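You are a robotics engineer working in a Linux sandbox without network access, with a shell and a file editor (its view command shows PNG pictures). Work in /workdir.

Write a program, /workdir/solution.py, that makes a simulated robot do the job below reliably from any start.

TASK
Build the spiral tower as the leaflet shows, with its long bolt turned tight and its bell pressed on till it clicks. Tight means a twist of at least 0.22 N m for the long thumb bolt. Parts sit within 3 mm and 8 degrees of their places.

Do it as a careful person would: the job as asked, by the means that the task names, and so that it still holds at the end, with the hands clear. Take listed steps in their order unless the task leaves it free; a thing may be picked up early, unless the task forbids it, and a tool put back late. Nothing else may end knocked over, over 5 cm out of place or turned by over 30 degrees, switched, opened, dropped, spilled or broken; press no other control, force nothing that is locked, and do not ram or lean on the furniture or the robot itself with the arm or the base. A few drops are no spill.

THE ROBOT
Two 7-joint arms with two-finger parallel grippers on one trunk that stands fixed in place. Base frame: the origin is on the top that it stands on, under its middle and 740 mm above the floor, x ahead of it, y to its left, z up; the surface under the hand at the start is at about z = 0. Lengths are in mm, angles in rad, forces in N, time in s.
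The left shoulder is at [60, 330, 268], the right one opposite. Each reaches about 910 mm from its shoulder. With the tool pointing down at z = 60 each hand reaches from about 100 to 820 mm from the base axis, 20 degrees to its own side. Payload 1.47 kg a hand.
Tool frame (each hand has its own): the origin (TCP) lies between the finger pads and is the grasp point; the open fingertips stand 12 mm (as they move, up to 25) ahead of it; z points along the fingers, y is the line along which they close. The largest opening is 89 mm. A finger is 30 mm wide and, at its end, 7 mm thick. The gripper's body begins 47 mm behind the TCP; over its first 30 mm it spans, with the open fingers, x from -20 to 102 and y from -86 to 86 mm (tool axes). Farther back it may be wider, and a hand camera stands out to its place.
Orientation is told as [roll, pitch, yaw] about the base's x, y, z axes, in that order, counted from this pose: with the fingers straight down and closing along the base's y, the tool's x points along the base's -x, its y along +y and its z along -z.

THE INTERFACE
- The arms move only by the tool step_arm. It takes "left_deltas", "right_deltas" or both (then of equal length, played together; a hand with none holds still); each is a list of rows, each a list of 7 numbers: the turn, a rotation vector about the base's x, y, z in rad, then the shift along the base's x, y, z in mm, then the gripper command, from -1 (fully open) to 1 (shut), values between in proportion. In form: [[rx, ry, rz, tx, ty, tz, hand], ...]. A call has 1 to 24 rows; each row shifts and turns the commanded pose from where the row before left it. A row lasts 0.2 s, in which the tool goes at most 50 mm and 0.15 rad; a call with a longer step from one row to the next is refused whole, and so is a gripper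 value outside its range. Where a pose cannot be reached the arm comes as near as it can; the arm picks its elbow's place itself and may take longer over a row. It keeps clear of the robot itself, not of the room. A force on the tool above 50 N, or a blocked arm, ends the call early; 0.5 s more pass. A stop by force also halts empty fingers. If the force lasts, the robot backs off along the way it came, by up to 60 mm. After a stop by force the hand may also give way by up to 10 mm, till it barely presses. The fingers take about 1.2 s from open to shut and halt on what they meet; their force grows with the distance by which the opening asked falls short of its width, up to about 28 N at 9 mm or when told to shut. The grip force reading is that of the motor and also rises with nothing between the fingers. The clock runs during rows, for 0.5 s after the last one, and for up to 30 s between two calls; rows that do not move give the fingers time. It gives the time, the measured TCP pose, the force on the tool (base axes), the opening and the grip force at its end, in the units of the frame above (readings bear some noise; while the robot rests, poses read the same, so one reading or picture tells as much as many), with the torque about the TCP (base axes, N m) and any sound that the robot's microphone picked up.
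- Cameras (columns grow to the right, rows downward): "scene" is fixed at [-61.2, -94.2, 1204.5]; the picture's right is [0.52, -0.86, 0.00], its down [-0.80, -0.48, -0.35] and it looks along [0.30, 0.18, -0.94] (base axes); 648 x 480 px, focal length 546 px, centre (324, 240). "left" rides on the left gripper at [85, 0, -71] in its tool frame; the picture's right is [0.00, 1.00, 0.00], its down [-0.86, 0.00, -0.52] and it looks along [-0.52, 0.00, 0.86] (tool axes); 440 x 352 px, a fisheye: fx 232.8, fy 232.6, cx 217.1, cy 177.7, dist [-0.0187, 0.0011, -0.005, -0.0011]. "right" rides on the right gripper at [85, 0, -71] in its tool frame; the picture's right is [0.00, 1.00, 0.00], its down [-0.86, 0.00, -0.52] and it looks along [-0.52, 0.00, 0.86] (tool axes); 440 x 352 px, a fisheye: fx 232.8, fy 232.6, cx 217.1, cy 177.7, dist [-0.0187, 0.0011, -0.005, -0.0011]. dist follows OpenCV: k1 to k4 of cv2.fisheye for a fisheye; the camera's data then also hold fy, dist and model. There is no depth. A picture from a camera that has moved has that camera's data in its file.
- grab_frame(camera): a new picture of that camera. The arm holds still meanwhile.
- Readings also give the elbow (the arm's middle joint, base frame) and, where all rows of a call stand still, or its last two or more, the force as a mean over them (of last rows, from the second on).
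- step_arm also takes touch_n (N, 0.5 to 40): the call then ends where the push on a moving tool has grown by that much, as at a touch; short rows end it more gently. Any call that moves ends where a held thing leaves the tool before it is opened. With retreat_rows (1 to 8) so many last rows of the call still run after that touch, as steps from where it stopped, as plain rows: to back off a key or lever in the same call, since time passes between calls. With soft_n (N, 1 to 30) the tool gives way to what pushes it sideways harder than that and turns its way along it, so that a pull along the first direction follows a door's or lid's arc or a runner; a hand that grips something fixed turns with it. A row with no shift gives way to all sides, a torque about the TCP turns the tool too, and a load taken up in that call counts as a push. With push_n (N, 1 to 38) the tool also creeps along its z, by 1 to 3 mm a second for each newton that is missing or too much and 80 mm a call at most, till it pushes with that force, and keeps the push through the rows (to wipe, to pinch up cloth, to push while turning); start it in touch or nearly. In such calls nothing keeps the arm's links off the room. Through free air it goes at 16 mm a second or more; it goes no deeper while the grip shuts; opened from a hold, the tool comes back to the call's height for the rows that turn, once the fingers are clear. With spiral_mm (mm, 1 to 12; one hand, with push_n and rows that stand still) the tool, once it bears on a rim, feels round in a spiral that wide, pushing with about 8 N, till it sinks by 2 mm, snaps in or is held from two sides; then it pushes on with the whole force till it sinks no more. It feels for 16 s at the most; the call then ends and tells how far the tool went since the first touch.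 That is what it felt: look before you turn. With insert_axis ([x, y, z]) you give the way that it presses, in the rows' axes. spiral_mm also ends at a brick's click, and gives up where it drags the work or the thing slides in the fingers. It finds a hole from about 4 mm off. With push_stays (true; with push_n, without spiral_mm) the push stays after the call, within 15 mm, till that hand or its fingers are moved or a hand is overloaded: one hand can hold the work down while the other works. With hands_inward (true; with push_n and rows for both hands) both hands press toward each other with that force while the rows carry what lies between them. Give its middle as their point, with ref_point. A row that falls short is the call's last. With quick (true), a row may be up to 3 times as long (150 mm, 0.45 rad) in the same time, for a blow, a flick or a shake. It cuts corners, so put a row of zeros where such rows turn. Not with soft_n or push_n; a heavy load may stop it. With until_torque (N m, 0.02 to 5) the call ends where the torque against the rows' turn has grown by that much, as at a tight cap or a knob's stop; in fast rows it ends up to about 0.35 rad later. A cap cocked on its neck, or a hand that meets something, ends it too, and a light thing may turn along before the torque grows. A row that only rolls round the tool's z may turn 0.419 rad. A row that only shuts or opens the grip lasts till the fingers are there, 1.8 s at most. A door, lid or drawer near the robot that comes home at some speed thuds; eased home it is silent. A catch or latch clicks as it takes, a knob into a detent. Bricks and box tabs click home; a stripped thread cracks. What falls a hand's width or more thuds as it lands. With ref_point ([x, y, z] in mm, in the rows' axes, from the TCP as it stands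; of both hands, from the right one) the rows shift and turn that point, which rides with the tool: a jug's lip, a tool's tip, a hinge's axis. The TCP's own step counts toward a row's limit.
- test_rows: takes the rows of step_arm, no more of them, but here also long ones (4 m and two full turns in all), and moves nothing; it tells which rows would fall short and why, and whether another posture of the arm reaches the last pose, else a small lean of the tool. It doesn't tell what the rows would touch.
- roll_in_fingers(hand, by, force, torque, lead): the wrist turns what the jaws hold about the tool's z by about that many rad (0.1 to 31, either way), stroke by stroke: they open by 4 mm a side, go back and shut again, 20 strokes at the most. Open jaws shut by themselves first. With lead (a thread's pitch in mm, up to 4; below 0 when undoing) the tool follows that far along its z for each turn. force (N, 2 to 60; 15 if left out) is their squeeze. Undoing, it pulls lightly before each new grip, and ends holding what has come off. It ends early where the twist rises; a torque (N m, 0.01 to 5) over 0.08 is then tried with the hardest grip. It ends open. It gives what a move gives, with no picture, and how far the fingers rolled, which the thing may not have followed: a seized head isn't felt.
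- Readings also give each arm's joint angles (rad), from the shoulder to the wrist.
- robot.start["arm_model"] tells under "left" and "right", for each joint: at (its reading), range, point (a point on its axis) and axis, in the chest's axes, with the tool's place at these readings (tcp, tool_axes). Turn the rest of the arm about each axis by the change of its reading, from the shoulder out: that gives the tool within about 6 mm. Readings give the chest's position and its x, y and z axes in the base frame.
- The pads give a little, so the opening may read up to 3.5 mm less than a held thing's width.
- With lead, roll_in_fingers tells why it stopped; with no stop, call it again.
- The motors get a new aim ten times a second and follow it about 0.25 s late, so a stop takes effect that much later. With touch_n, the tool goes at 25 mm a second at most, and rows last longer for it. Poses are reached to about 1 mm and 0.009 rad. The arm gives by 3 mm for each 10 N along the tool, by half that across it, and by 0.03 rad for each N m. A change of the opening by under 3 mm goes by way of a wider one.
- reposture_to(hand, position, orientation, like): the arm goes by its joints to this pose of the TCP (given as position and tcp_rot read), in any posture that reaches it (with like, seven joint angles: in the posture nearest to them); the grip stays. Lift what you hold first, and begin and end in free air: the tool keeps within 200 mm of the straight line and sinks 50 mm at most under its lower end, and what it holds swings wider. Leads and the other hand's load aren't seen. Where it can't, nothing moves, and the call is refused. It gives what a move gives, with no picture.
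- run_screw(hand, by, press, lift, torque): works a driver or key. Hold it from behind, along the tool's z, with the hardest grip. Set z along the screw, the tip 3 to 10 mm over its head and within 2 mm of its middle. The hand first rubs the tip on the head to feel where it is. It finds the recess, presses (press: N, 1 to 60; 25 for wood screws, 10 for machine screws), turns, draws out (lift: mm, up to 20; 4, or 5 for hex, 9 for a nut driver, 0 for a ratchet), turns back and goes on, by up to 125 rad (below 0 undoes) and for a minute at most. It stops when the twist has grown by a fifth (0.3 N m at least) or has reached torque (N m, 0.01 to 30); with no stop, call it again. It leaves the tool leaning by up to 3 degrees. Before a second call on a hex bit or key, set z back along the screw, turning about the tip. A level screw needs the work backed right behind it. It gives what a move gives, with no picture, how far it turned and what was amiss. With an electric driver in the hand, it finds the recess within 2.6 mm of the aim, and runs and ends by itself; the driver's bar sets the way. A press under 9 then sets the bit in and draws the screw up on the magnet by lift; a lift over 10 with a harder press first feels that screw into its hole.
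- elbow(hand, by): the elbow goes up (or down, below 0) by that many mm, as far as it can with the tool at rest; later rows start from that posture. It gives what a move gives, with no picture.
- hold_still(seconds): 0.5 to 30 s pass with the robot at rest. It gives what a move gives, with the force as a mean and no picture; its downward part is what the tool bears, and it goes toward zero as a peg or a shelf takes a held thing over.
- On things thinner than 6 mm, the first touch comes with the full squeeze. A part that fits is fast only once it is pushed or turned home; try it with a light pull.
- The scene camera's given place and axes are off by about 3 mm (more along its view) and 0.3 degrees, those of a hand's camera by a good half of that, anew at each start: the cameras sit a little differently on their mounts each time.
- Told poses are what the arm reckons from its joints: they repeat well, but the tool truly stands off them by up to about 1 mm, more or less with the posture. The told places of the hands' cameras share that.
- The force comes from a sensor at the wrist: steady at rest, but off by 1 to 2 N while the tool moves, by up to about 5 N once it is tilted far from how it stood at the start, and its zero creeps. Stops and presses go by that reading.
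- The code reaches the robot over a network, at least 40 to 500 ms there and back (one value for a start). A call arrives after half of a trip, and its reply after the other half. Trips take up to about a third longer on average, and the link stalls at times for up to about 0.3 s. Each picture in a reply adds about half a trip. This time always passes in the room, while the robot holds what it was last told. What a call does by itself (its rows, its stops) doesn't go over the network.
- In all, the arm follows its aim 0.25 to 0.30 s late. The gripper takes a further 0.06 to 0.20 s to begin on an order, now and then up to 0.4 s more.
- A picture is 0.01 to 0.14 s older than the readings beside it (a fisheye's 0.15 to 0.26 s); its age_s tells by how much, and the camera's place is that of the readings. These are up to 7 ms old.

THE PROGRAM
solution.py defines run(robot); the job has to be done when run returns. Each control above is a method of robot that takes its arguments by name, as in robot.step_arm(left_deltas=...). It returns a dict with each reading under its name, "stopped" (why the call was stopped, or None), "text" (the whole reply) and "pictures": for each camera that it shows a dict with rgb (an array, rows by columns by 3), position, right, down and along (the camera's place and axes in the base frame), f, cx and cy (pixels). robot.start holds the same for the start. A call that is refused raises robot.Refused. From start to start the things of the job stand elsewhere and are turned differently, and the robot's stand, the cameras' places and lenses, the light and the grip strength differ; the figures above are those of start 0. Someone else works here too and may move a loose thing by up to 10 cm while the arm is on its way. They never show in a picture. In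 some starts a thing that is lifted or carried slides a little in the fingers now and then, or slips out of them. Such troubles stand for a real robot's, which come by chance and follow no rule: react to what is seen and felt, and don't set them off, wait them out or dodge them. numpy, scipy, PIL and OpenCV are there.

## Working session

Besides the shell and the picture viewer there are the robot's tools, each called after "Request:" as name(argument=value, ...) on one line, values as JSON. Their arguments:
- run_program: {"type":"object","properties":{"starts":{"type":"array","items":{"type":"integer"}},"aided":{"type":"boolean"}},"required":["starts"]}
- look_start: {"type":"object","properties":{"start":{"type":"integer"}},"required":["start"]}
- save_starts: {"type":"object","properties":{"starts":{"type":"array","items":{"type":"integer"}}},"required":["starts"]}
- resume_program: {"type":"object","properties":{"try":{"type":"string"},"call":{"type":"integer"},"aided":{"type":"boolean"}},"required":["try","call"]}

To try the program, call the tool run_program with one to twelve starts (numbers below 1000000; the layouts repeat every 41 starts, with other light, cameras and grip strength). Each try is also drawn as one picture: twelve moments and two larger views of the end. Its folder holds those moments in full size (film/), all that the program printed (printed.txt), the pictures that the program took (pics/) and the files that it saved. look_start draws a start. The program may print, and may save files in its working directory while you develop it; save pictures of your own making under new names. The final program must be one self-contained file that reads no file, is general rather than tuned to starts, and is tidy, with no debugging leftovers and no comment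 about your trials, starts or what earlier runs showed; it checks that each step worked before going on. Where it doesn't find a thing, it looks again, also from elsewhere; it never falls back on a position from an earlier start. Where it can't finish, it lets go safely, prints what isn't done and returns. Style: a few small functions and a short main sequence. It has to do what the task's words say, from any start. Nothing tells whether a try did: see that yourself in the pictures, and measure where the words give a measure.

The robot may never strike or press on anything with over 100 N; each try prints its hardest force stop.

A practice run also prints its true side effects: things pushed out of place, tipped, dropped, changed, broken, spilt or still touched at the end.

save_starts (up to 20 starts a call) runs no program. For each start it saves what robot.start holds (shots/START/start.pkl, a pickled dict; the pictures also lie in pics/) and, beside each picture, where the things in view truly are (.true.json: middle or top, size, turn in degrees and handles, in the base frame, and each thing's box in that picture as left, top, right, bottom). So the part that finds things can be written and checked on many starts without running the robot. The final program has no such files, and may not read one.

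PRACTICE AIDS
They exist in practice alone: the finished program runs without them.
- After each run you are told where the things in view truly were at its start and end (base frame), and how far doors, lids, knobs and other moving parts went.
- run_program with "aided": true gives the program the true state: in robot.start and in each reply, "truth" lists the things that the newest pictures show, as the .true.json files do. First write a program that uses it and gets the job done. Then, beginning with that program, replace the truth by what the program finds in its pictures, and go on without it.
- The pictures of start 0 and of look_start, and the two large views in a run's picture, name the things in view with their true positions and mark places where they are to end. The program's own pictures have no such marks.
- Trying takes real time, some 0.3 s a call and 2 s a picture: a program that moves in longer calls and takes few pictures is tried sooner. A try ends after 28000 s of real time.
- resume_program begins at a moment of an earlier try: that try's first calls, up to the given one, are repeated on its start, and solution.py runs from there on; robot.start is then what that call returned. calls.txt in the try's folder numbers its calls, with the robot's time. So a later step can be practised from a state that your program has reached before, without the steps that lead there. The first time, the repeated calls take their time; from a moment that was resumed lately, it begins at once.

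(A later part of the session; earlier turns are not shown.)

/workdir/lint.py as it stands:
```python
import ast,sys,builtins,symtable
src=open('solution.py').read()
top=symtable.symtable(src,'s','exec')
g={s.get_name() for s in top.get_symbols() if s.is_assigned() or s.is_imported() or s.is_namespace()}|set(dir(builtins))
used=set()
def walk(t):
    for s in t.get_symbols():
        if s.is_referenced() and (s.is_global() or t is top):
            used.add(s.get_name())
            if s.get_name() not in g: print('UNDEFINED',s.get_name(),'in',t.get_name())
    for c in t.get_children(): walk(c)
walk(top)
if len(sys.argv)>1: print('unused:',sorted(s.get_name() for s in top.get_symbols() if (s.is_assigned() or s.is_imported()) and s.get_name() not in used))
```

```bash
cd /workdir && cat src/g_job.py src/h_work.py
```

```text
# ---------------------------------------------------------------- the bench and what stands on it

class Bench:
    def __init__(self, robot):
        self.robot, self.arms = robot, [Arm(robot, "left"), Arm(robot, "right")]
        for arm, other in (self.arms, self.arms[::-1]):
            arm.neighbour = other.balls(other.solve(other.home))
        self.parts, self.base, self.leaflet = [], None, []
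        self.walls, self.fixtures = Walls(-470, 800, 665), [apply(pose(475, y), LEAFLET) for y in (-220, 0, 220)]

    def heights(self, without=None):
        parts = [part.tris for part in self.parts if part is not without and (part is self.base or not part.lost)]
        return Heights([ROBOT, *self.fixtures, *parts], self.walls)

    def built(self):
        return [part for part in self.parts if part.step]

    def go(self, arm, goal):
        """Sends the other arm home and this one to a pose."""
        for mover, T in [(other, other.home) for other in self.arms if other is not arm] + [(arm, goal)]:
            if not near(mover.T, T, 8, 0.1):
                mover.go(T, self.heights(without=mover.load))

    def look(self, arm):
        return arm.look(self.leaflet)

    def toward(self, part, view):
        """The view, knowing which other parts may stand in front of this one."""
        view = copy.copy(view)
        view.hidden = view.hidden + [other.tris for other in self.parts if other is not part and not other.lost
                                     and norm(other.middle[:2] - part.middle[:2]) < 170]
        return view

    def view_from(self, station, turns, arms=None):
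        """A view down a station's z, with the camera in the first of these turns that a hand manages; or None."""
        heights = self.heights()
        for turn, arm in itertools.product(turns, arms or sorted(self.arms, key=lambda a: norm(a.shoulder - station[:3, 3]))):
            T = station @ pose(yaw=-arm.outward * turn, pitch=0.54) @ DOWN @ pose(*-CAMERA)
            if arm.reaches(T, heights) and heights.under_hand(T, FULLY_OPEN) > 35:
                with contextlib.suppress(NoWay):
                    self.go(arm, T)
                    arm.grip(FULLY_OPEN)
                    return self.look(arm)
        return None

    def sweep(self, x, height):
        """Views along the whole table; both hands look at its middle, where their fingers hide something."""
        left, right = self.arms
        rows = self.walls.right + np.linspace(170, 1070, 6)
        places = [(y, right) for y in rows[rows < 90]] + [(y, left) for y in rows[rows > -180][::-1]]
        views = [self.view_from(pose(x, y, height), (1.57, 2.4, PI, -2.4, -1.57), [arm]) for y, arm in places]
        return list(filter(None, views))

    def outlooks(self, point):
        """One set of views after the other: from above a point, then of the whole table from new places."""
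        station = pose(np.clip(point[0], 200, 520), max(point[1], self.walls.right + 130), 310)
        for turns in (1.57, 2.4, PI, 0.8), (-1.57, -2.4, -0.8):
            yield list(filter(None, [self.view_from(station, turns)]))
        for x, height in (290, 270), (470, 330), (380, 340):
            yield self.sweep(x, height)

    def surround(self, point):
        """Close views of a point from up to three sides."""
        heights = self.heights()

        def view_from_side(bearing):
            stations = [pose(*point, bearing + aside, slant) @ pose(z=distance) for aside in (0, 0.6, -0.6)
                        for slant, distance in ((0.55, 200), (0.3, 260), (0.8, 260))]
            return first(self.view_from(station, (PI, 2.4, -2.4)) for station in stations
                         if heights.above(np.linspace(station[:3, 3], point, 40)[:32]) > 0)

        return list(itertools.islice(filter(None, map(view_from_side, np.array([1, 2, 3, 0]) * PI / 2)), 3))

    def survey(self):
        """Finds the walls, the leaflet, the trays and all the parts, and calibrates both hand cameras."""
        right, self.parts = self.arms[1], []
        start = View(self.robot.start["pictures"]["right"], right, [hand_tris(right.T, right.width), ROBOT])
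        self.walls = self.walls._replace(right=border([Plan(start)], 1, -440, -1000) or min(-470, right.T[1, 3] - 100))
        views = self.sweep(380, 340)
        self.map_room(views)
        self.parts = [self.base] = self.identify([BASE], views)
        if self.base.lost:
            self.refind_base()
        for arm in self.arms:
            self.calibrate(arm)
        for view in views:
            view.frame = view.told @ view.arm.mount
        for tray in spot([Plan(view) for view in views], [TRAY, TRAY], [], self.heights()):
            T = refine(views, TRAY.shape, pose(*tray.T[:2, 3], 0, wrap(4 * heading(tray.T)) / 4), [5, 5, 0.1, 1e-3, 1e-3, 0.05])
            self.fixtures += [apply(T, TRAY.shape.tris)] + [apply(T, HOLDERS)] * int(T[1, 3] < self.base.T[1, 3])
            note("tray", T[:2, 3], heading(T))  # DEV
        self.parts = self.parts + self.identify(KINDS[1:], views)
        for part in self.parts:
            if part.lost:
                self.refind(part)

    def identify(self, kinds, views):
        """A part for each of these kinds; one that the views do not show counts as lost."""
        parts, missing = spot([Plan(view) for view in views], kinds, self.parts, self.heights()), list(kinds)
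        for part in parts:
            missing.remove(part.kind)
        return parts + [Part(kind, pose(350), lost=True) for kind in missing]

    def map_room(self, views):
        stand = find_leaflet([Plan(view) for view in views])
        self.fixtures = [apply(stand, LEAFLET)]
        self.leaflet = [apply(stand @ pose(pitch=LEAFLET_LEAN), box(-5, 5, -208, 208, -5, 315))]
        for view in views:
            view.hidden += self.leaflet
        plans = [Plan(view) for view in views]
        self.walls = Walls(border(plans, 1, -440, -1000) or self.walls.right, border(plans, 1, 380, 1000) or 800,
                           border(plans, 0, 620, 900) or self.walls.front)
        note("walls", np.array(self.walls), stand[:2, 3])  # DEV

    def calibrate(self, arm):
        """Measures how the arm's camera sits from pictures all round the base."""
        heights, toward = self.heights(), self.base.middle[:2] - arm.shoulder[:2]
        middle = arm.shoulder[:2] + toward * np.clip(norm(toward), 300, 620) / norm(toward)
        middle[0] = min(middle[0], 380)
        bearing, views = np.arctan2(*(middle - arm.shoulder[:2])[::-1]), []
        for turn, z in ((0.7, 190), (2.3, 120), (4.0, 190), (5.6, 120)):
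            T = pose(*middle, z, bearing + turn) @ DOWN
            if arm.reaches(T, heights) and heights.under_hand(T, FULLY_OPEN) > 30:
                self.go(arm, T)
                views.append(self.look(arm))
        arm.mount, self.base.T = calibrate(views, BASE.shape, self.base.T)
        note("mount", arm.side, twist_between(np.eye(4), arm.mount) * [1, 1, 1, 57, 57, 57], self.base.T[:3, 3], heading(self.base.T), np.array([match(v, BASE.shape, self.base.T) for v in views]))  # DEV

    def refind(self, part, seat=None):
        """Finds a part anew that is not where it was; if it was lost above its seat, looks there first."""
        known, heights = [other for other in self.parts if not other.lost], self.heights()
        hunches = [Part(part.kind, seat)] if seat is not None and norm((seat - part.T)[:2, 3]) < 30 else []
        sighted = (rough for views in self.outlooks(part.middle)
                   for rough in spot([Plan(view) for view in views], [part.kind] * 2, known, heights, fallen=True))
        found = first(self.examine(rough, known, heights) for rough in itertools.chain(hunches, sighted))
        if not found:
            raise Trouble("the " + part.kind.name + " is not to be found")
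        part.T, part.lost = unspun(part.kind, found.T), False

    def examine(self, rough, known, heights):
        """The part as close views from all round show it, or None if they do not bear it out."""
        kind, views = rough.kind, [self.toward(rough, view) for view in self.surround(rough.middle)]
        seeds = [rough] + [part for view in views
                           for _, part in Plan(view).without(known, kind.colour).sightings(kind, heights, True)
                           if norm(part.middle - rough.middle) < 60]

        def possible(T):
            return not any(other.kind.shape is kind.shape and near(other.T, T, 7, 0.4) for other in known)

        T = best_fit(views, kind.shape, [T for seed in seeds for T in (seed.T, seed.turned_round())], possible)
        for view in views: note("examine", kind.name, len(seeds), match(view, kind.shape, T), len(view.edges(kind.shape, T)), Part(kind, T).middle, T[:3, 2], keep=(view, kind.name, T))  # DEV
        scores = sorted(match(view, kind.shape, T) for view in views)
        return Part(kind, T) if views and possible(T) and np.mean(scores[-2:]) > 0.38 else None

    def refind_base(self):
        """Finds the base anew; with parts on it, which hide its bosses, it is taken not to have turned right round."""
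        loose = [part for part in self.parts if not (part.lost or part.step)]
        found = first(first(spot([Plan(view) for view in views], [BASE], loose, self.heights()))
                      for views in self.outlooks(self.base.middle))
        if not found:
            raise Trouble("the base is not to be found")
        backward = self.built() and not near(found.T, self.base.T, np.inf, PI / 2)
        self.move_base(found.turned_round() if backward else found.T)
        self.base.lost = False

    def move_base(self, T):
        shift = T @ inv(self.base.T)
        for part in [self.base, *self.built()]:
            part.T = shift @ part.T

    def track_base(self, view):
        """Follows the base, which gives a little when parts are pushed onto it."""
        view = self.toward(self.base, view)
        if len(view.edges(BASE.shape, self.base.T)) < 60:
            return
        T = refine([view], BASE.shape, shuffle(view, BASE.shape, self.base.T, 7, 0.03), [3, 3, 0.05, 1e-3, 1e-3, 0.05])
        note("base", match(view, BASE.shape, T), len(view.edges(BASE.shape, T)), twist_between(self.base.T, T)[[0, 1, 5]] * [1, 1, 57])  # DEV
        if match(view, BASE.shape, T) < 0.35:
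            self.base.lost = True
            raise Trouble("the base has moved")
        self.move_base(T)

    def locate(self, arm, part, span):
        """Fits a loose part's pose to a close view, level on its floor if it seems so; tells how well it matches."""
        view, kind, floor = self.toward(part, self.look(arm)), part.kind, self.heights(without=part).floor(part.middle)
        guesses = [grounded(kind, part.T, floor), part.T]
        if part.T[2, 2] > 0.98:
            guesses[:1] = [pose(*part.T[:2, 3], floor, heading(part.T) + turn) for turn in (0, PI)[:1 + (kind is CHUTE)]]
        options = []
        for rank, guess in enumerate(guesses):
            flat = polish(view, kind, guess, span)
            free = refine([view], kind.shape, flat, [3, 3, 2.5, 0.06, 0.06, 0.1], (6, 5, 4, 4, 3, 3, 2, 2))
            options += [(match(view, kind.shape, T) - doubt - 0.015 * rank, T) for T, doubt in ((flat, 0), (free, 0.05))]
        score, T = max(options, key=lambda option: option[0])
        note("locate", kind.name, np.array([o[0] for o in options]), T[:3, 3], twist_between(part.T, T), keep=(view, kind.name, T))  # DEV
        part.T = unspun(kind, T)
        return score


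# ---------------------------------------------------------------- handling parts

def fetch(bench, part, place):
    """Takes the part into a grip in which it can be seated, laying it down elsewhere first if need be."""
    seen = False
    for _ in range(14):
        if part.lost:
            bench.refind(part, bench.base.T @ place)
        move = next_move(part, bench.base.T @ place, bench.arms, bench.heights(), bench.heights(without=part))
        if move is None:
            part.lost = True
            raise Trouble("no grip suits the " + part.kind.name)
        note("plan", move.arm.side, move.cost, move.seats, move.width, move.hold[:3, 3], move.hold[:3, 2], move.goal[:3, 3], move.goal[2, 2])  # DEV
        above = raised(part.T @ move.hold, LOOK_HEIGHT)
        if not seen or not near(move.arm.T, above, 15, 0.25):
            seen = approach(bench, move, above, part)
            continue
        pick(bench, move, part)
        if move.seats:
            return move
        lay(bench, move.arm, move.goal)
        part.tried, seen = part.tried[:-1], False
    raise Trouble("could not get hold of the " + part.kind.name)


def approach(bench, move, above, part):
    """Brings the hand above a part, open just enough for it; tells whether it got there and saw the part."""
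    arm, opening = move.arm, move.width + PLAY
    if opening < arm.width:
        arm.grip(opening)
    try:
        bench.go(arm, above)
    except NoWay:
        return False
    arm.grip(opening)
    part.lost = bench.locate(arm, part, 7) < 0.36
    return not part.lost


def pick(bench, move, part):
    """Closes the hand on a part and measures how it lies in the fingers."""
    arm, T, before = move.arm, part.T @ move.hold, part.T
    part.tried.append(move)
    arm.grip(move.width + PLAY)
    arm.move(raised(T, 50))
    stopped = arm.line(raised(T, 14), touch_n=8)
    if not stopped:
        arm.settle(raised(T, 14))
        stopped = arm.line(T, 2, touch_n=8)
    note("down", stopped and stopped[:50], twist_between(T, arm.T), arm.force)  # DEV
    if arm.T[2, 3] > T[2, 3] + 3.5:
        part.lost = True
        raise Trouble("the fingers met something at the " + part.kind.name)
    arm.grip(0)
    note("gripped", arm.width)  # DEV
    score = bench.locate(arm, part, 3)
    if abs(arm.width - move.width) > min(5, 0.6 * move.width) or score < 0.25:
        part.lost = True
        raise Trouble("the fingers missed the " + part.kind.name)
    if part.T[:3, 0] @ before[:3, 0] < 0:
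        raise Trouble("the " + part.kind.name + " lies the other way round")
    arm.load, part.origin = part, part.T
    part.held, part.width, part.clarity = inv(arm.T) @ part.T, arm.width, score


def sight_load(bench, arm):
    """Takes a picture and corrects how the part lies in the fingers; gives the view, and whether it has slid."""
    part, shape, view = arm.load, arm.load.kind.shape, bench.look(arm)
    if abs(arm.width - part.width) > min(5, 0.6 * part.width):
        raise Trouble("the " + part.kind.name + " has slipped")
    expected = arm.T @ part.held
    doubt = [3, 3, 0.7, 0.02, 0.02, 0.1] if part.kind is BOLT else [0.4, 0.4, 2, 0.02, 0.02, 0.03]
    part.T = refine([view], shape, expected, doubt, (6, 5, 4, 3, 2, 2, 2))
    note("in hand", arm.width, match(view, shape, part.T), twist_between(expected, part.T), keep=(view, part.kind.name, part.T))  # DEV
    if match(view, shape, part.T) < 0.8 * part.clarity:
        pads = arm.T @ pose(z=fingertip(arm.width) - 5, roll=PI / 2)
        slid = refine([view], shape, shuffle(view, shape, expected, 10, 0.65, pads), doubt)
        note("slid", match(view, shape, slid), twist_between(part.held, inv(arm.T) @ slid), keep=(view, part.kind.name, slid))  # DEV
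        if match(view, shape, slid) > match(view, shape, part.T) + 0.08:
            part.T = slid
    part.held = inv(arm.T) @ part.T
    return view, not near(expected, part.T, 15 if part.kind is BOLT else 4, 0.12)


def release(arm):
    """Takes the push off the held part and lets it go."""
    part, arm.load = arm.load, None
    part.T = arm.T @ part.held
    if arm.force[2] > 4:
        arm.rows([[0, 0, 0.33 * arm.force[2], 0, 0, 0]])
    arm.grip(arm.width + PLAY + 2)
    arm.move(raised(arm.T, 35))


def lay(bench, arm, place):
    """Sets the held part down gently; one that may not have come to rest in that pose counts as lost."""
    part = arm.load
    bench.go(arm, raised(place, HOVER + 30) @ inv(part.held))
    if sight_load(bench, arm)[1]:
        raise Trouble("the " + part.kind.name + " has slid in the fingers")
    goal = place @ inv(part.held)
    stopped = arm.line(raised(goal, 8), touch_n=5) or arm.line(raised(goal, -1), 1.5, touch_n=3)
    note("lay", stopped and stopped[:50], twist_between(goal, arm.T))  # DEV
    part.lost = arm.T[2, 3] > goal[2, 3] + 6 or not lies_as_usual(part.kind, place)
    release(arm)
    part.T = place


def put_back(bench, arm):
    """Lays the held part on a free place; failing that, straight below the hand."""
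    part = arm.load
    with contextlib.suppress(NoWay):
        if abs(arm.width - part.width) < 5:
            move = tipping(part, [Move(0, arm, inv(part.held), arm.width)], bench.heights(without=part))
            return lay(bench, arm, move.goal if move else part.origin)
    arm.line(raised(arm.T, 15 - arm.T[2, 3]), touch_n=5)
    part.lost = True
    return release(arm)


# ---------------------------------------------------------------- building

def aim(bench, arm, receiver, place):
    """The seat's pose, from a view that shows the held part, the base and the part that receives it."""
    view, slid = sight_load(bench, arm)
    if slid or match(view, arm.load.kind.shape, arm.load.T) < 0.2:
        raise Trouble("the " + arm.load.kind.name + " has slid in the fingers")
    bench.track_base(view)
    view = bench.toward(receiver, view)
    T = refine([view], receiver.kind.shape, receiver.T, [1, 1, 0.05, 1e-3, 1e-3, 0.015], (3, 3, 2, 2, 2))
    note("aim", match(view, receiver.kind.shape, T), len(view.edges(receiver.kind.shape, T)), twist_between(receiver.T, T)[[0, 1, 5]] * [1, 1, 57], keep=(view, receiver.kind.name, T))  # DEV
    seat = T @ inv(receiver.T) @ bench.base.T @ place
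    return seat @ pose(yaw=heading(inv(T) @ receiver.T) / 2)   # half way back to true, so that play does not add up


def insert(arm, seat):
    """Lowers the held part onto its seat, feeling round for it if it meets a rim; tells whether it is down."""
    part, kind = arm.load, arm.load.kind
    goal, slack, arm.clicked = seat @ inv(part.held), 12 if kind is BOLT else 2, False
    arm.settle(raised(goal, kind.socket + 3), part.held[:3, 3])
    stopped = arm.line(raised(goal, kind.socket - 14 if kind is BOLT else -kind.push / 2), 1.5, touch_n=kind.push)
    if kind is BOLT and not stopped:
        stopped = arm.line(goal, 3, touch_n=kind.push)
    left = twist_between(seat, arm.T @ part.held)
    note("insert", stopped and stopped[:60], left, arm.force)  # DEV
    if not (arm.clicked if kind is BELL else left[2] <= slack) and kind is not BOLT and arm.width > part.width - 5:
        arm.rows([np.zeros(6)] * 2, push_n=kind.push + 3, spiral_mm=3, insert_axis=[0, 0, -1])
        left = twist_between(seat, arm.T @ part.held)
        note("spiral", left)  # DEV
    return arm.clicked if kind is BELL else left[2] <= slack


def shows_seated(bench, view, part, place, slack):
    """Whether a view shows the part on its seat, no higher than the slack allows."""
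    bench.track_base(view)
    view, seat, shape = bench.toward(part, view), bench.base.T @ place, part.kind.shape
    turns = np.arange(6) * PI / 18 if part.kind is BOLT else [0]
    fits = [refine([view], shape, raised(seat, height) @ pose(yaw=turn), [0.7, 0.7, 2, 0.02, 0.02, 0.04])
            for height in (0, 5, 10) for turn in turns]
    T = max(fits, key=lambda T: match(view, shape, T) - 0.004 * (T - seat)[2, 3])
    note("after", np.array([match(view, shape, T) for T in fits[:3]]), match(view, shape, T), twist_between(seat, T), keep=(view, part.kind.name, T))  # DEV
    return match(view, shape, T) > 0.3 and (T - seat)[2, 3] < slack and norm((T - seat)[:2, 3]) < 3


def is_seated(bench, arm, part, place, slack=3):
    """Looks whether the part is on its seat: from where the hand is and, in doubt, from other sides."""
    if shows_seated(bench, bench.look(arm), part, place, slack):
        return True
    verdicts = [shows_seated(bench, view, part, place, slack) for view in bench.surround(part.middle)]
    return 2 * sum(verdicts) > len(verdicts)


def fit(bench, step):
    """Fetches a part for a step of the leaflet and seats it."""
    kind = step.kind
    receiver = max((p for p in [bench.base, *bench.built()] if p.kind is step.onto), key=lambda p: p.T[2, 3])
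    part = min((p for p in bench.parts if p.kind is kind and not p.step),
               key=lambda p: (not (p.lost or p.tried), norm(p.middle - bench.base.middle)))
    move = fetch(bench, part, step.place)
    move = seating(kind, [move._replace(hold=inv(part.held))], bench.base.T @ step.place, bench.heights(without=part)) or move
    arm, place = move.arm, inv(bench.base.T) @ move.goal
    for _ in range(3):
        bench.go(arm, raised(bench.base.T @ place, kind.socket + HOVER) @ inv(part.held))
        seat = aim(bench, arm, receiver, place)
        if insert(arm, seat):
            break
        arm.move(raised(seat, kind.socket + HOVER) @ inv(part.held))
    else:
        raise Trouble("the " + kind.name + " does not go in")
    release(arm)
    part.lost = not is_seated(bench, arm, part, place, 14 if kind is BOLT else 3)
    if part.lost:
        raise Trouble("the " + kind.name + " does not sit on its seat")
    part.T, part.step = bench.base.T @ place, step


def tighten(bench):
    """Takes the bolt's knob from above and turns it down until the twist is well over what the task asks."""
    bolt = next(part for part in bench.built() if part.kind is BOLT)
    heights, knob = bench.heights(), pose(z=150 + fingertip(33))
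    grips = [(arm, bolt.T @ knob @ pose(yaw=i * PI / 6) @ DOWN) for arm in bench.arms for i in range(12)]
    grips = [(arm, T) for arm, T in grips if arm.reaches(T, heights, 45)]
    if not grips:
        raise Trouble("the bolt's knob is out of reach")
    arm, T = min(grips, key=lambda grip: strain(*grip, 33) + abs(grip[0].solve(grip[1])[6]))
    on_bolt = inv(bolt.T) @ T
    bench.go(arm, raised(T, 45))
    arm.grip(50)
    bench.track_base(bench.look(arm))
    arm.move(bolt.T @ on_bolt, touch_n=8)
    stopped = first(arm.read(bench.robot.roll_in_fingers(hand=arm.side, by=25, force=15, torque=0.32, lead=1.0))
                    for _ in range(4))
    note("roll", stopped, arm.T[:3, 3])  # DEV
    arm.grip(50)
    arm.move(raised(arm.T, 45))
    if "torque asked" not in str(stopped) or not is_seated(bench, arm, bolt, bolt.step.place, 4):
        raise Trouble("the bolt is not down and tight")


def recover(bench):
    """Notes a part that has dropped, puts back one that is still held, and frees the fingers."""
    for arm in bench.arms:
        if arm.load:
            arm.wait(6)
        if arm.load and arm.width < 2:
            arm.load.T, arm.load.lost, arm.load = arm.T @ arm.load.held, True, None
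        if arm.load:
            put_back(bench, arm)
        elif arm.command > 0.99:
            arm.grip(arm.width + PLAY)
    if bench.base and bench.base.lost:
        bench.refind_base()


def attempt(bench, action, *arguments):
    """Does a step, recovering and trying again where it goes wrong."""
    for arm in bench.arms:
        arm.barred = []
    for tries_left in range(9, -1, -1):
        try:
            recover(bench)
            return action(bench, *arguments)
        except Trouble as trouble:
            note("TROUBLE", trouble)  # DEV
            if not tries_left:
                raise


def withdraw(bench):
    """Lets go of what is still held and takes the hands out of the way."""
    with contextlib.suppress(Trouble):
        attempt(bench, lambda _: None)
    for arm in bench.arms:
        with contextlib.suppress(Trouble):
            arm.go(arm.home, bench.heights())


def run(robot):
    bench = Bench(robot)
    try:
        attempt(bench, Bench.survey)
        for step in STEPS:
            attempt(bench, fit, step)
            if step.kind is BOLT:
                attempt(bench, tighten)
    except Trouble as trouble:
        missing = [step.kind.name for step in STEPS if not any(part.step is step for part in bench.parts)]
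        print(f"Not done, because {trouble}. Still to be fitted: {', '.join(missing)}.")
    withdraw(bench)
```

```bash
cd /workdir && cat harness.py build.sh lg tr kk.py; cat ck.py; ls runs | tail -30
```

```text
# ================= development harness
import pickle, time, traceback, os
np.set_printoptions(precision=2, suppress=True, linewidth=200)
_S = dict(log=None, kept=[], t=0, n=0, t0=0)
def note(*a, keep=None):
    if keep:
        v = keep[0]; _S['kept'].append((v.lens, v.frame, [h.astype('f') for h in v.hidden], *keep[1:])); a = (*a, '#%d' % (len(_S['kept']) - 1))
    print('%d %.0f/%.0f' % (_S['n'], _S['t'], time.time() - _S['t0']), *[round(float(x), 2) if isinstance(x, (float, np.floating)) else x for x in a], file=_S['log'], flush=True)
class _Robot:
    def __init__(s, r): s.r = r; s.start = r.start; s.Refused = r.Refused
    def __getattr__(s, name):
        def call(**k):
            try: r = getattr(s.r, name)(**k)
            except s.Refused as e: note('REFUSED', name, e); raise
            _S['n'] += 1
            if 'time_s' in r:
                dt = r['time_s'] - _S['t']; _S['t'] = r['time_s']
                extra = [l for l in r['text'].split('\n') if l and not l.startswith(('left_', 'right_', 'time_s', 'chest', 'stops so')) and 'joints allow' not in l]
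                extra = [e for e in extra if 'changed by as much as was asked' not in e]
                if extra and extra != _S.get('extra'): note('  >', name, [e[:170 if name != 'roll_in_fingers' else 600] for e in extra])
                _S['extra'] = extra
                if name == 'reposture_to':
                    e = np.array(r[k['hand'] + '_joint angles']) - k['like']
                    if abs(e).max() > .4 or VERBOSE: note('  swing', k['hand'], np.round(k['position']), 'dt', round(dt, 1), 'dq', e)
            return r
        return call
_KINDS = {k.name: k for k in KINDS}
def _save(b, i):
    st = dict(parts=[(p.kind.name, p.T, [s is p.step for s in STEPS].index(True) + 1 if p.step else 0, p.lost) for p in b.parts], walls=tuple(b.walls), leaflet=b.leaflet, fixtures=b.fixtures,
              mounts=[a.mount for a in b.arms], n=_S['n'], step=i)
    pickle.dump(st, open('ck%02d.pkl' % i, 'wb')); note('=== step', i, _NAMES[min(i, 17)])
def _load(b, f):
    st = pickle.load(open(f, 'rb')); b.parts = []
    for n, T, s, lost in st['parts']: b.parts.append(Part(_KINDS[n], T)); b.parts[-1].step = STEPS[s - 1] if s else None; b.parts[-1].lost = lost
    b.base = [p for p in b.parts if p.kind is BASE][0]; b.walls = Walls(*st['walls']); b.leaflet = st['leaflet']; b.fixtures = st['fixtures']
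    for a, m in zip(b.arms, st['mounts']): a.mount = m; a.command = float(np.clip(1 - 2 * a.width / 89, -1, 1))
    _S['n'] = st['n']; return st['step']
_TODO = [t for s in STEPS for t in [(fit, s)] + [(tighten,)] * (s[0] is BOLT)]
_NAMES = [t[1].kind.name if len(t) > 1 else 'tighten' for t in _TODO] + ['end']
def _orbit(b, i):
    ps = [p for p in b.parts if not p.step and (p.lost or p.tried)]
    for p in ps[:1]:
        for dx, dy, t in ((0, 0, 1.57), (-110, 0, 3.14), (0, 110, 1.57), (0, -110, -1.57), (90, 0, 0.8)):
            v = b.view_from(pose(np.clip(p.middle[0], 230, 480) + dx, p.middle[1] + dy, 290), (t, 2.4, -2.4, 1.57, -1.57))
            if v: note('orbit', keep=(v, p.kind.name, p.T))
def run(robot):
    _S['log'] = open('log.txt', 'w'); _S['t0'] = time.time()
    if RESUME: robot.start.setdefault('arm_model', pickle.load(open(os.path.dirname(RESUME) + '/model.pkl', 'rb')))
    pickle.dump(robot.start['arm_model'], open('model.pkl', 'wb'))
    b = Bench(_Robot(robot)); i = first = 0
    try:
        if RESUME: i = first = _load(b, RESUME)
        else: attempt(b, Bench.survey)
        for i in range(first, min(LAST, len(_TODO))):
            _save(b, i); attempt(b, *_TODO[i])
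        _save(b, max(first, min(LAST, len(_TODO))))
        EXTRA(b)
        withdraw(b)
    except Exception as e:
        note(traceback.format_exc()); print('FAILED step', i, repr(e)[:200])
        try: _save(b, 99); _orbit(b, i)
        except Exception: note(traceback.format_exc())
    pickle.dump(_S['kept'], open('kept.pkl', 'wb'))
if 'EXTRA' not in globals():
    def EXTRA(b): pass
#!/bin/bash
# build.sh dev [LAST] [RESUME ck] [extra.py]  |  build.sh final
cd /workdir
if [ "$1" = final ]; then cat src/*.py | grep -v '# DEV$' > solution.py
else cat src/*.py harness.py $4 > solution.py; echo "LAST=${2:-99}; RESUME='${3:+/workdir/$3}'; VERBOSE=${V:-0}" >> solution.py; fi
python lint.py
#!/bin/bash
# lg RUN_START [pattern]
grep -v -e 'joints allow' -e '^  File' -e '^    ' -e '  swing' runs/$1/log.txt | cut -c1-${W:-200}
#!/bin/bash
# tr RUN : troubles per start
for d in runs/$1*; do echo "-- ${d#runs/}"; awk '/=== step/{s=$5} /TROUBLE|REFUSED|refound|heard|left the tool|spiral/{ $2=""; m=substr($0,index($0,$3),95); if(m!=last) print "  s" s, $1, m; last=m}' $d/log.txt | grep -v -e '> .*left the tool' -e 'heard: snap' | head -${N:-12}; done
import sys; sys.path.insert(0,'/workdir')
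from kv import *
ims=[]
for a in sys.argv[1:]:
    run,idx=a.split(':'); K=kept(run)
    for i in idx.split(','):
        raw=i.endswith('r'); i=int(i.rstrip('r')); im=crop(view_of(K[i]),[(KN[K[i][3]].shape,K[i][4])],n=330)[0 if raw else 1]
        cv2.putText(im,f'{run[-2:]}:{i}',(5,15),0,.5,(0,255,255)); ims.append(im)
cv2.imwrite('/workdir/tmp/k.png',vlib.grid(ims,4))
"""offline: bench from a checkpoint"""
from dev import *
import dev
KN={k.name:k for k in KINDS}
class FR:
    class Refused(Exception): pass
    def __init__(s,n): s.start=pickle.load(open(f'/workdir/shots/{n}/start.pkl','rb'))
def load(run,i):
    n=int(run.split('start')[1])%41; r=FR(n if n<31 else 0); r.start['arm_model']=pickle.load(open(f'/workdir/runs/{run}/model.pkl','rb'))
    b=Bench(r); st=pickle.load(open(f'/workdir/runs/{run}/ck{i:02d}.pkl','rb'))
    for nm,T,s,lost in st['parts']: b.parts.append(Part(KN[nm],T)); b.parts[-1].step=STEPS[int(s)-1] if s else None; b.parts[-1].lost=lost
    b.base=[p for p in b.parts if p.kind is BASE][0]; b.walls=Walls(*st['walls']); b.leaflet=st['leaflet']; b.fixtures=st['fixtures']
    for a,m in zip(b.arms,st['mounts']): a.mount=m; a.T=a.home; a.q=a.solve(a.home)
    return b
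def show(b,c,half=150,f='tmp/h.png',extra=()):
    h=b.heights(); i,j=(np.array(c[:2])-MAP_CORNER).astype(int)
    im=h.near[i-half:i+half,j-half:j+half][::-1,::-1]; im=cv2.applyColorMap(np.clip(np.sqrt(im/200)*255,0,255).astype(np.uint8),cv2.COLORMAP_TURBO)
    s=600/(2*half); im=cv2.resize(im,(600,600),interpolation=cv2.INTER_NEAREST)
    for p in extra: cv2.circle(im,(int(300-(p[1]-c[1])*s),int(300-(p[0]-c[0])*s)),1,(255,255,255),-1)
    cv2.imwrite('/workdir/'+f,im)
008_start14
008_start17
008_start21
008_start25
008_start5
008_start9
009_start25
010_start14
010_start2
010_start25
011_start14
011_start2
011_start25
012_start2
013_start12
013_start14
013_start2
013_start25
014_start25
015_start25
016_start25
017_start0
017_start1
017_start17
017_start3
017_start5
017_start7
017_start8
017_start9
018_start1
```

```bash
cd /workdir && ./build.sh dev && tail -1 solution.py && free -m
```

```text
LAST=99; RESUME=''; VERBOSE=0
               total        used        free      shared  buff/cache   available
Mem:            3984         345        3492          13         370        3639
Swap:              0           0           0
```

Request:
run_program(starts=[0,1,3,5,7,8])

```text
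start 0: the program ran to its end; ended at 1005 s after 603 calls; force stops 0; side effects: none; picture: runs/019_start0/film.png
truly, at the start (base frame, mm): spiral tower base middle [236.0, 54.0, 14.0], turned 2.0 degrees; foot drum middle [446.0, 33.0, 15.0], turned 114.0 degrees; catch cup middle [177.0, -363.0, 8.0], turned -159.0 degrees; run-out chute middle [384.0, -149.0, 21.0], turned 174.0 degrees; spiral ramp middle [168.0, 222.0, 11.0], turned -31.0 degrees; spiral ramp middle [349.0, 421.0, 15.0], turned -1.0 degrees; spiral ramp middle [538.0, -342.0, 12.0], turned 100.0 degrees; spiral ramp middle [454.0, 285.0, 15.0], turned 1.0 degrees; spiral ramp middle [445.0, 426.0, 15.0], turned 4.0 degrees; spiral ramp middle [182.0, 453.0, 14.0], turned -115.0 degrees; spiral ramp middle [357.0, 279.0, 15.0], turned 0.0 degrees; funnel bracket middle [356.0, -210.0, 15.0], turned 82.0 degrees; brass collar middle [531.0, -256.0, 4.0], turned -66.0 degrees; ball funnel middle [376.0, -73.0, 16.0], turned 91.0 degrees; bell post middle [266.0, -105.0, 22.0], turned 102.0 degrees; long thumb bolt middle [521.0, -474.0, 14.0], turned 12.0 degrees
truly, at the end (base frame, mm): spiral tower base middle [235.0, 59.0, 14.0], turned 0.0 degrees; catch cup middle [294.0, 26.0, 30.0], turned -175.0 degrees; run-out chute middle [230.0, 27.0, 39.0], turned 0.0 degrees; spiral ramp middle [177.0, 72.0, 57.0], turned 0.0 degrees; spiral ramp middle [213.0, 72.0, 93.0], turned 179.0 degrees; spiral ramp middle [177.0, 72.0, 129.0], turned 0.0 degrees; spiral ramp middle [212.0, 72.0, 69.0], turned 180.0 degrees; spiral ramp middle [177.0, 72.0, 105.0], turned -1.0 degrees; spiral ramp middle [213.0, 72.0, 117.0], turned 179.0 degrees; spiral ramp middle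 [177.0, 72.0, 81.0], turned 0.0 degrees; funnel bracket middle [184.0, 92.0, 141.0], turned 0.0 degrees; ball funnel middle [172.0, 112.0, 160.0], turned 137.0 degrees; long thumb bolt middle [195.0, 72.0, 99.0], turned -61.0 degrees; brass bell middle [295.0, 26.0, 56.0], turned -47.0 degrees

start 1: the program ran to its end; ended at 1157 s after 682 calls; force stops 0; side effects: none; picture: runs/019_start1/film.png
truly, at the start (base frame, mm): spiral tower base middle [345.0, -194.0, 14.0], turned 98.0 degrees; foot drum middle [121.0, -576.0, 15.0], turned 169.0 degrees; catch cup middle [302.0, -595.0, 12.0], turned -94.0 degrees; run-out chute middle [181.0, -427.0, 17.0], turned -129.0 degrees; spiral ramp middle [176.0, 36.0, 11.0], turned -61.0 degrees; spiral ramp middle [366.0, 172.0, 15.0], turned -4.0 degrees; spiral ramp middle [361.0, -429.0, 15.0], turned 99.0 degrees; spiral ramp middle [551.0, 76.0, 12.0], turned 62.0 degrees; spiral ramp middle [491.0, 191.0, 15.0], turned -86.0 degrees; spiral ramp middle [269.0, 171.0, 15.0], turned 0.0 degrees; spiral ramp middle [357.0, 25.0, 15.0], turned 122.0 degrees; funnel bracket middle [267.0, -741.0, 11.0], turned -48.0 degrees; brass collar middle [487.0, -320.0, 4.0], turned 168.0 degrees; ball funnel middle [175.0, -142.0, 16.0], turned 162.0 degrees; bell post middle [543.0, -485.0, 22.0], turned 116.0 degrees; long thumb bolt middle [513.0, -680.0, 9.0], turned 166.0 degrees
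truly, at the end (base frame, mm): spiral tower base middle [342.0, -195.0, 14.0], turned 96.0 degrees; catch cup middle [368.0, -132.0, 30.0], turned -14.0 degrees; run-out chute middle [375.0, -196.0, 39.0], turned 97.0 degrees; spiral ramp middle [336.0, -253.0, 105.0], turned 96.0 degrees; spiral ramp middle [332.0, -219.0, 93.0], turned -84.0 degrees; spiral ramp middle [335.0, -254.0, 81.0], turned 96.0 degrees; spiral ramp middle [332.0, -219.0, 69.0], turned -84.0 degrees; spiral ramp middle [335.0, -254.0, 129.0], turned 96.0 degrees; spiral ramp middle [332.0, -218.0, 117.0], turned -84.0 degrees; spiral ramp middle [335.0, -254.0, 57.0], turned 96.0 degrees; funnel bracket middle [315.0, -249.0, 141.0], turned 96.0 degrees; ball funnel middle [297.0, -262.0, 160.0], turned 167.0 degrees; long thumb bolt middle [334.0, -236.0, 99.0], turned -102.0 degrees; brass bell middle [368.0, -132.0, 56.0], turned 139.0 degrees

start 3: the program ran to its end; ended at 1049 s after 581 calls; force stops 0; side effects: none; picture: runs/019_start3/film.png
truly, at the start (base frame, mm): spiral tower base middle [316.0, -228.0, 14.0], turned -87.0 degrees; foot drum middle [177.0, -333.0, 15.0], turned 27.0 degrees; catch cup middle [418.0, -689.0, 8.0], turned 172.0 degrees; run-out chute middle [314.0, -577.0, 21.0], turned -168.0 degrees; spiral ramp middle [229.0, -40.0, 16.0], turned 80.0 degrees; spiral ramp middle [326.0, 156.0, 15.0], turned 5.0 degrees; spiral ramp middle [271.0, -670.0, 14.0], turned -43.0 degrees; spiral ramp middle [557.0, 107.0, 11.0], turned -1.0 degrees; spiral ramp middle [422.0, 170.0, 15.0], turned 10.0 degrees; spiral ramp middle [157.0, 199.0, 14.0], turned 152.0 degrees; spiral ramp middle [412.0, 4.0, 15.0], turned -88.0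 degrees; funnel bracket middle [406.0, -577.0, 15.0], turned -10.0 degrees; brass collar middle [544.0, -735.0, 4.0], turned -130.0 degrees; ball funnel middle [353.0, -439.0, 20.0], turned -46.0 degrees; bell post middle [580.0, -487.0, 22.0], turned -8.0 degrees; long thumb bolt middle [412.0, -362.0, 13.0], turned 150.0 degrees
truly, at the end (base frame, mm): spiral tower base middle [314.0, -227.0, 14.0], turned -88.0 degrees; foot drum middle [326.0, -187.0, 37.0], turned -28.0 degrees; catch cup middle [285.0, -288.0, 30.0], turned -82.0 degrees; run-out chute middle [282.0, -224.0, 39.0], turned -88.0 degrees; spiral ramp middle [326.0, -169.0, 57.0], turned -88.0 degrees; spiral ramp middle [327.0, -204.0, 69.0], turned 92.0 degrees; spiral ramp middle [326.0, -169.0, 129.0], turned -88.0 degrees; spiral ramp middle [327.0, -204.0, 93.0], turned 92.0 degrees; spiral ramp middle [325.0, -169.0, 105.0], turned -88.0 degrees; spiral ramp middle [327.0, -204.0, 117.0], turned 92.0 degrees; spiral ramp middle [326.0, -169.0, 81.0], turned -88.0 degrees; funnel bracket middle [345.0, -175.0, 141.0], turned -88.0 degrees; ball funnel middle [365.0, -162.0, 160.0], turned 1.0 degrees; bell post middle [284.0, -288.0, 36.0], turned -128.0 degrees; long thumb bolt middle [326.0, -187.0, 99.0], turned -116.0 degrees; brass bell middle [284.0, -288.0, 56.0], turned 136.0 degrees

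start 5: the program ran to its end; ended at 1171 s after 646 calls; force stops 0; side effects: none; picture: runs/019_start5/film.png
truly, at the start (base frame, mm): spiral tower base middle [320.0, -205.0, 14.0], turned -90.0 degrees; foot drum middle [197.0, -304.0, 15.0], turned 67.0 degrees; catch cup middle [281.0, -580.0, 12.0], turned -139.0 degrees; run-out chute middle [397.0, -735.0, 17.0], turned -43.0 degrees; spiral ramp middle [234.0, 100.0, 15.0], turned 79.0 degrees; spiral ramp middle [348.0, 193.0, 15.0], turned -4.0 degrees; spiral ramp middle [354.0, -433.0, 15.0], turned -113.0 degrees; spiral ramp middle [443.0, 38.0, 15.0], turned -174.0 degrees; spiral ramp middle [526.0, 231.0, 13.0], turned 64.0 degrees; spiral ramp middle [234.0, 279.0, 14.0], turned 144.0 degrees; spiral ramp middle [349.0, 50.0, 15.0], turned -3.0 degrees; funnel bracket middle [569.0, -667.0, 11.0], turned -47.0 degrees; brass collar middle [166.0, -535.0, 4.0], turned -136.0 degrees; ball funnel middle [399.0, -545.0, 20.0], turned 51.0 degrees; bell post middle [351.0, -350.0, 22.0], turned 89.0 degrees; long thumb bolt middle [133.0, -609.0, 9.0], turned 36.0 degrees
truly, at the end (base frame, mm): spiral tower base middle [320.0, -205.0, 14.0], turned -90.0 degrees; catch cup middle [288.0, -265.0, 30.0], turned -139.0 degrees; run-out chute middle [288.0, -200.0, 39.0], turned -90.0 degrees; spiral ramp middle [333.0, -148.0, 105.0], turned -90.0 degrees; spiral ramp middle [333.0, -183.0, 93.0], turned 90.0 degrees; spiral ramp middle [333.0, -148.0, 57.0], turned -90.0 degrees; spiral ramp middle [333.0, -183.0, 69.0], turned 90.0 degrees; spiral ramp middle [333.0, -147.0, 129.0], turned -89.0 degrees; spiral ramp middle [333.0, -183.0, 117.0], turned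 90.0 degrees; spiral ramp middle [333.0, -148.0, 81.0], turned -90.0 degrees; funnel bracket middle [352.0, -154.0, 141.0], turned -89.0 degrees; ball funnel middle [371.0, -142.0, 160.0], turned 94.0 degrees; bell post middle [288.0, -265.0, 36.0], turned -32.0 degrees; long thumb bolt middle [333.0, -165.0, 99.0], turned -92.0 degrees; brass bell middle [288.0, -265.0, 56.0], turned -58.0 degrees

start 7: the program ran to its end; ended at 6398 s after 2304 calls; force stops 0; side effects: none; picture: runs/019_start7/film.png
truly, at the start (base frame, mm): spiral tower base middle [243.0, 134.0, 14.0], turned 8.0 degrees; foot drum middle [284.0, -141.0, 19.0], turned -121.0 degrees; catch cup middle [381.0, -403.0, 8.0], turned 86.0 degrees; run-out chute middle [198.0, -34.0, 17.0], turned 127.0 degrees; spiral ramp middle [442.0, 129.0, 11.0], turned -167.0 degrees; spiral ramp middle [366.0, 472.0, 15.0], turned -4.0 degrees; spiral ramp middle [365.0, -137.0, 15.0], turned 3.0 degrees; spiral ramp middle [463.0, 330.0, 15.0], turned -2.0 degrees; spiral ramp middle [463.0, 471.0, 15.0], turned 1.0 degrees; spiral ramp middle [155.0, 506.0, 11.0], turned -26.0 degrees; spiral ramp middle [295.0, 317.0, 15.0], turned -130.0 degrees; funnel bracket middle [405.0, -267.0, 15.0], turned -169.0 degrees; brass collar middle [480.0, -202.0, 8.0], turned -59.0 degrees; ball funnel middle [325.0, -239.0, 20.0], turned -87.0 degrees; bell post middle [486.0, -6.0, 22.0], turned -15.0 degrees; long thumb bolt middle [539.0, -299.0, 13.0], turned 65.0 degrees
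truly, at the end (base frame, mm): spiral tower base middle [243.0, 134.0, 14.0], turned 8.0 degrees; catch cup middle [306.0, 111.0, 30.0], turned 153.0 degrees; run-out chute middle [242.0, 101.0, 39.0], turned 8.0 degrees; spiral ramp middle [183.0, 140.0, 81.0], turned 6.0 degrees; spiral ramp middle [218.0, 144.0, 93.0], turned -174.0 degrees; spiral ramp middle [377.0, -2.0, 11.0], turned 60.0 degrees; spiral ramp middle [219.0, 144.0, 69.0], turned -173.0 degrees; spiral ramp middle [463.0, 471.0, 15.0], turned 1.0 degrees; spiral ramp middle [155.0, 506.0, 11.0], turned -26.0 degrees; spiral ramp middle [184.0, 139.0, 57.0], turned 7.0 degrees; funnel bracket middle [405.0, -267.0, 15.0], turned -169.0 degrees; brass collar middle [480.0, -202.0, 8.0], turned -59.0 degrees; ball funnel middle [325.0, -239.0, 20.0], turned -87.0 degrees; bell post middle [486.0, -6.0, 22.0], turned -15.0 degrees; long thumb bolt middle [539.0, -299.0, 13.0], turned 65.0 degrees; brass bell middle [174.0, -232.0, 14.0], turned -107.0 degrees
FAILED step 7 Trouble('could not get hold of the green ramp')

start 8: the program ran to its end; ended at 1020 s after 625 calls; force stops 0; side effects: none; picture: runs/019_start8/film.png
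truly, at the start (base frame, mm): spiral tower base middle [166.0, -9.0, 14.0], turned 74.0 degrees; foot drum middle [180.0, -311.0, 15.0], turned 93.0 degrees; catch cup middle [439.0, -554.0, 8.0], turned 110.0 degrees; run-out chute middle [441.0, -428.0, 21.0], turned -93.0 degrees; spiral ramp middle [259.0, 223.0, 15.0], turned 7.0 degrees; spiral ramp middle [344.0, 375.0, 15.0], turned 1.0 degrees; spiral ramp middle [365.0, -237.0, 15.0], turned 3.0 degrees; spiral ramp middle [452.0, 240.0, 15.0], turned 3.0 degrees; spiral ramp middle [471.0, 445.0, 16.0], turned -138.0 degrees; spiral ramp middle [247.0, 365.0, 15.0], turned 5.0 degrees; spiral ramp middle [355.0, 233.0, 15.0], turned 2.0 degrees; funnel bracket middle [271.0, -297.0, 15.0], turned 28.0 degrees; brass collar middle [251.0, -415.0, 8.0], turned 33.0 degrees; ball funnel middle [470.0, -271.0, 20.0], turned 133.0 degrees; bell post middle [431.0, -61.0, 22.0], turned -58.0 degrees; long thumb bolt middle [507.0, -419.0, 13.0], turned -36.0 degrees
truly, at the end (base frame, mm): spiral tower base middle [165.0, -10.0, 14.0], turned 74.0 degrees; foot drum middle [142.0, -45.0, 37.0], turned 134.0 degrees; catch cup middle [212.0, 39.0, 30.0], turned -153.0 degrees; run-out chute middle [195.0, -23.0, 39.0], turned 74.0 degrees; spiral ramp middle [137.0, -62.0, 57.0], turned 74.0 degrees; spiral ramp middle [146.0, -28.0, 117.0], turned -106.0 degrees; spiral ramp middle [137.0, -62.0, 81.0], turned 74.0 degrees; spiral ramp middle [146.0, -28.0, 69.0], turned -106.0 degrees; spiral ramp middle [136.0, -62.0, 129.0], turned 74.0 degrees; spiral ramp middle [146.0, -28.0, 93.0], turned -106.0 degrees; spiral ramp middle [137.0, -62.0, 105.0], turned 74.0 degrees; funnel bracket middle [120.0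, -50.0, 141.0], turned 73.0 degrees; ball funnel middle [98.0, -55.0, 160.0], turned 163.0 degrees; long thumb bolt middle [142.0, -45.0, 99.0], turned 169.0 degrees; brass bell middle [212.0, 39.0, 56.0], turned -136.0 degrees
```

```bash
cd /workdir && N=14 ./tr 019; for s in 0 1 3 5 8; do grep -h -A1 'roll ' runs/019_start$s/log.txt | head -1 | cut -c1-260; done; ls runs/019_start0 | head -40
```

```text
-- 019_start0
  s0 70 spiral [ 0.6 0.02 0.09 -0.01 0. -0.01]
-- 019_start1
  s0 91 spiral [ 0.24 0.21 -0.9 0. -0.01 0.01]
  s14 545 REFUSED reposture_to it found no way there; nothing moved
  s15 603 spiral [-5.43 1.44 0.25 -0.02 0.01 -0. ]
  s16 642 TROUBLE the bell has slid in the fingers
-- 019_start3
  s8 288 REFUSED reposture_to it found no way there; nothing moved
  s14 512 spiral [-1.76 1.54 -1.66 -0.03 -0.02 -0.01]
-- 019_start5
  s0 53 REFUSED reposture_to it found no way there; nothing moved
  s2 141 TROUBLE the fingers missed the chute
-- 019_start7
  s4 170 > reposture_to ['head pan, tilt: [0.178, 1.077]', 'stopped (left hand): the held thing left the
  s4 170 TROUBLE stopped (left hand): the held thing left the tool; the commanded pose is now the measur
  s7 276 > reposture_to ['head pan, tilt: [0.178, 1.077]', 'stopped (right hand): the held thing left th
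  s7 276 TROUBLE stopped (right hand): the held thing left the tool; the commanded pose is now the measu
  s7 548 TROUBLE could not get hold of the green ramp
  s7 1040 TROUBLE the fingers missed the green ramp
  s7 1301 TROUBLE could not get hold of the green ramp
  s7 1480 TROUBLE the fingers missed the green ramp
  s7 1751 TROUBLE could not get hold of the green ramp
  s7 1782 TROUBLE the fingers missed the green ramp
  s7 2033 TROUBLE could not get hold of the green ramp
-- 019_start8
  s1 107 TROUBLE the fingers met something at the catch cup
474 823/1421 roll the twist at the wrist rose to the torque asked for [194.8  71.7 186.2]
472 825/1440 roll the twist at the wrist rose to the torque asked for [ 337.8 -235.5  187.8]
460 876/1460 roll the twist at the wrist rose to the torque asked for [ 327.4 -187.7  187.7]
559 1047/1610 roll the twist at the wrist rose to the torque asked for [ 332.1 -164.2  189.7]
518 884/1484 roll the twist at the wrist rose to the torque asked for [141.7 -45.6 187.5]
calls.txt
ck00.pkl
ck01.pkl
ck02.pkl
ck03.pkl
ck04.pkl
ck05.pkl
ck06.pkl
ck07.pkl
ck08.pkl
ck09.pkl
ck10.pkl
ck11.pkl
ck12.pkl
ck13.pkl
ck14.pkl
ck15.pkl
ck16.pkl
ck17.pkl
film
film.png
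kept.pkl
log.txt
model.pkl
pics
printed.txt
solution.py
```

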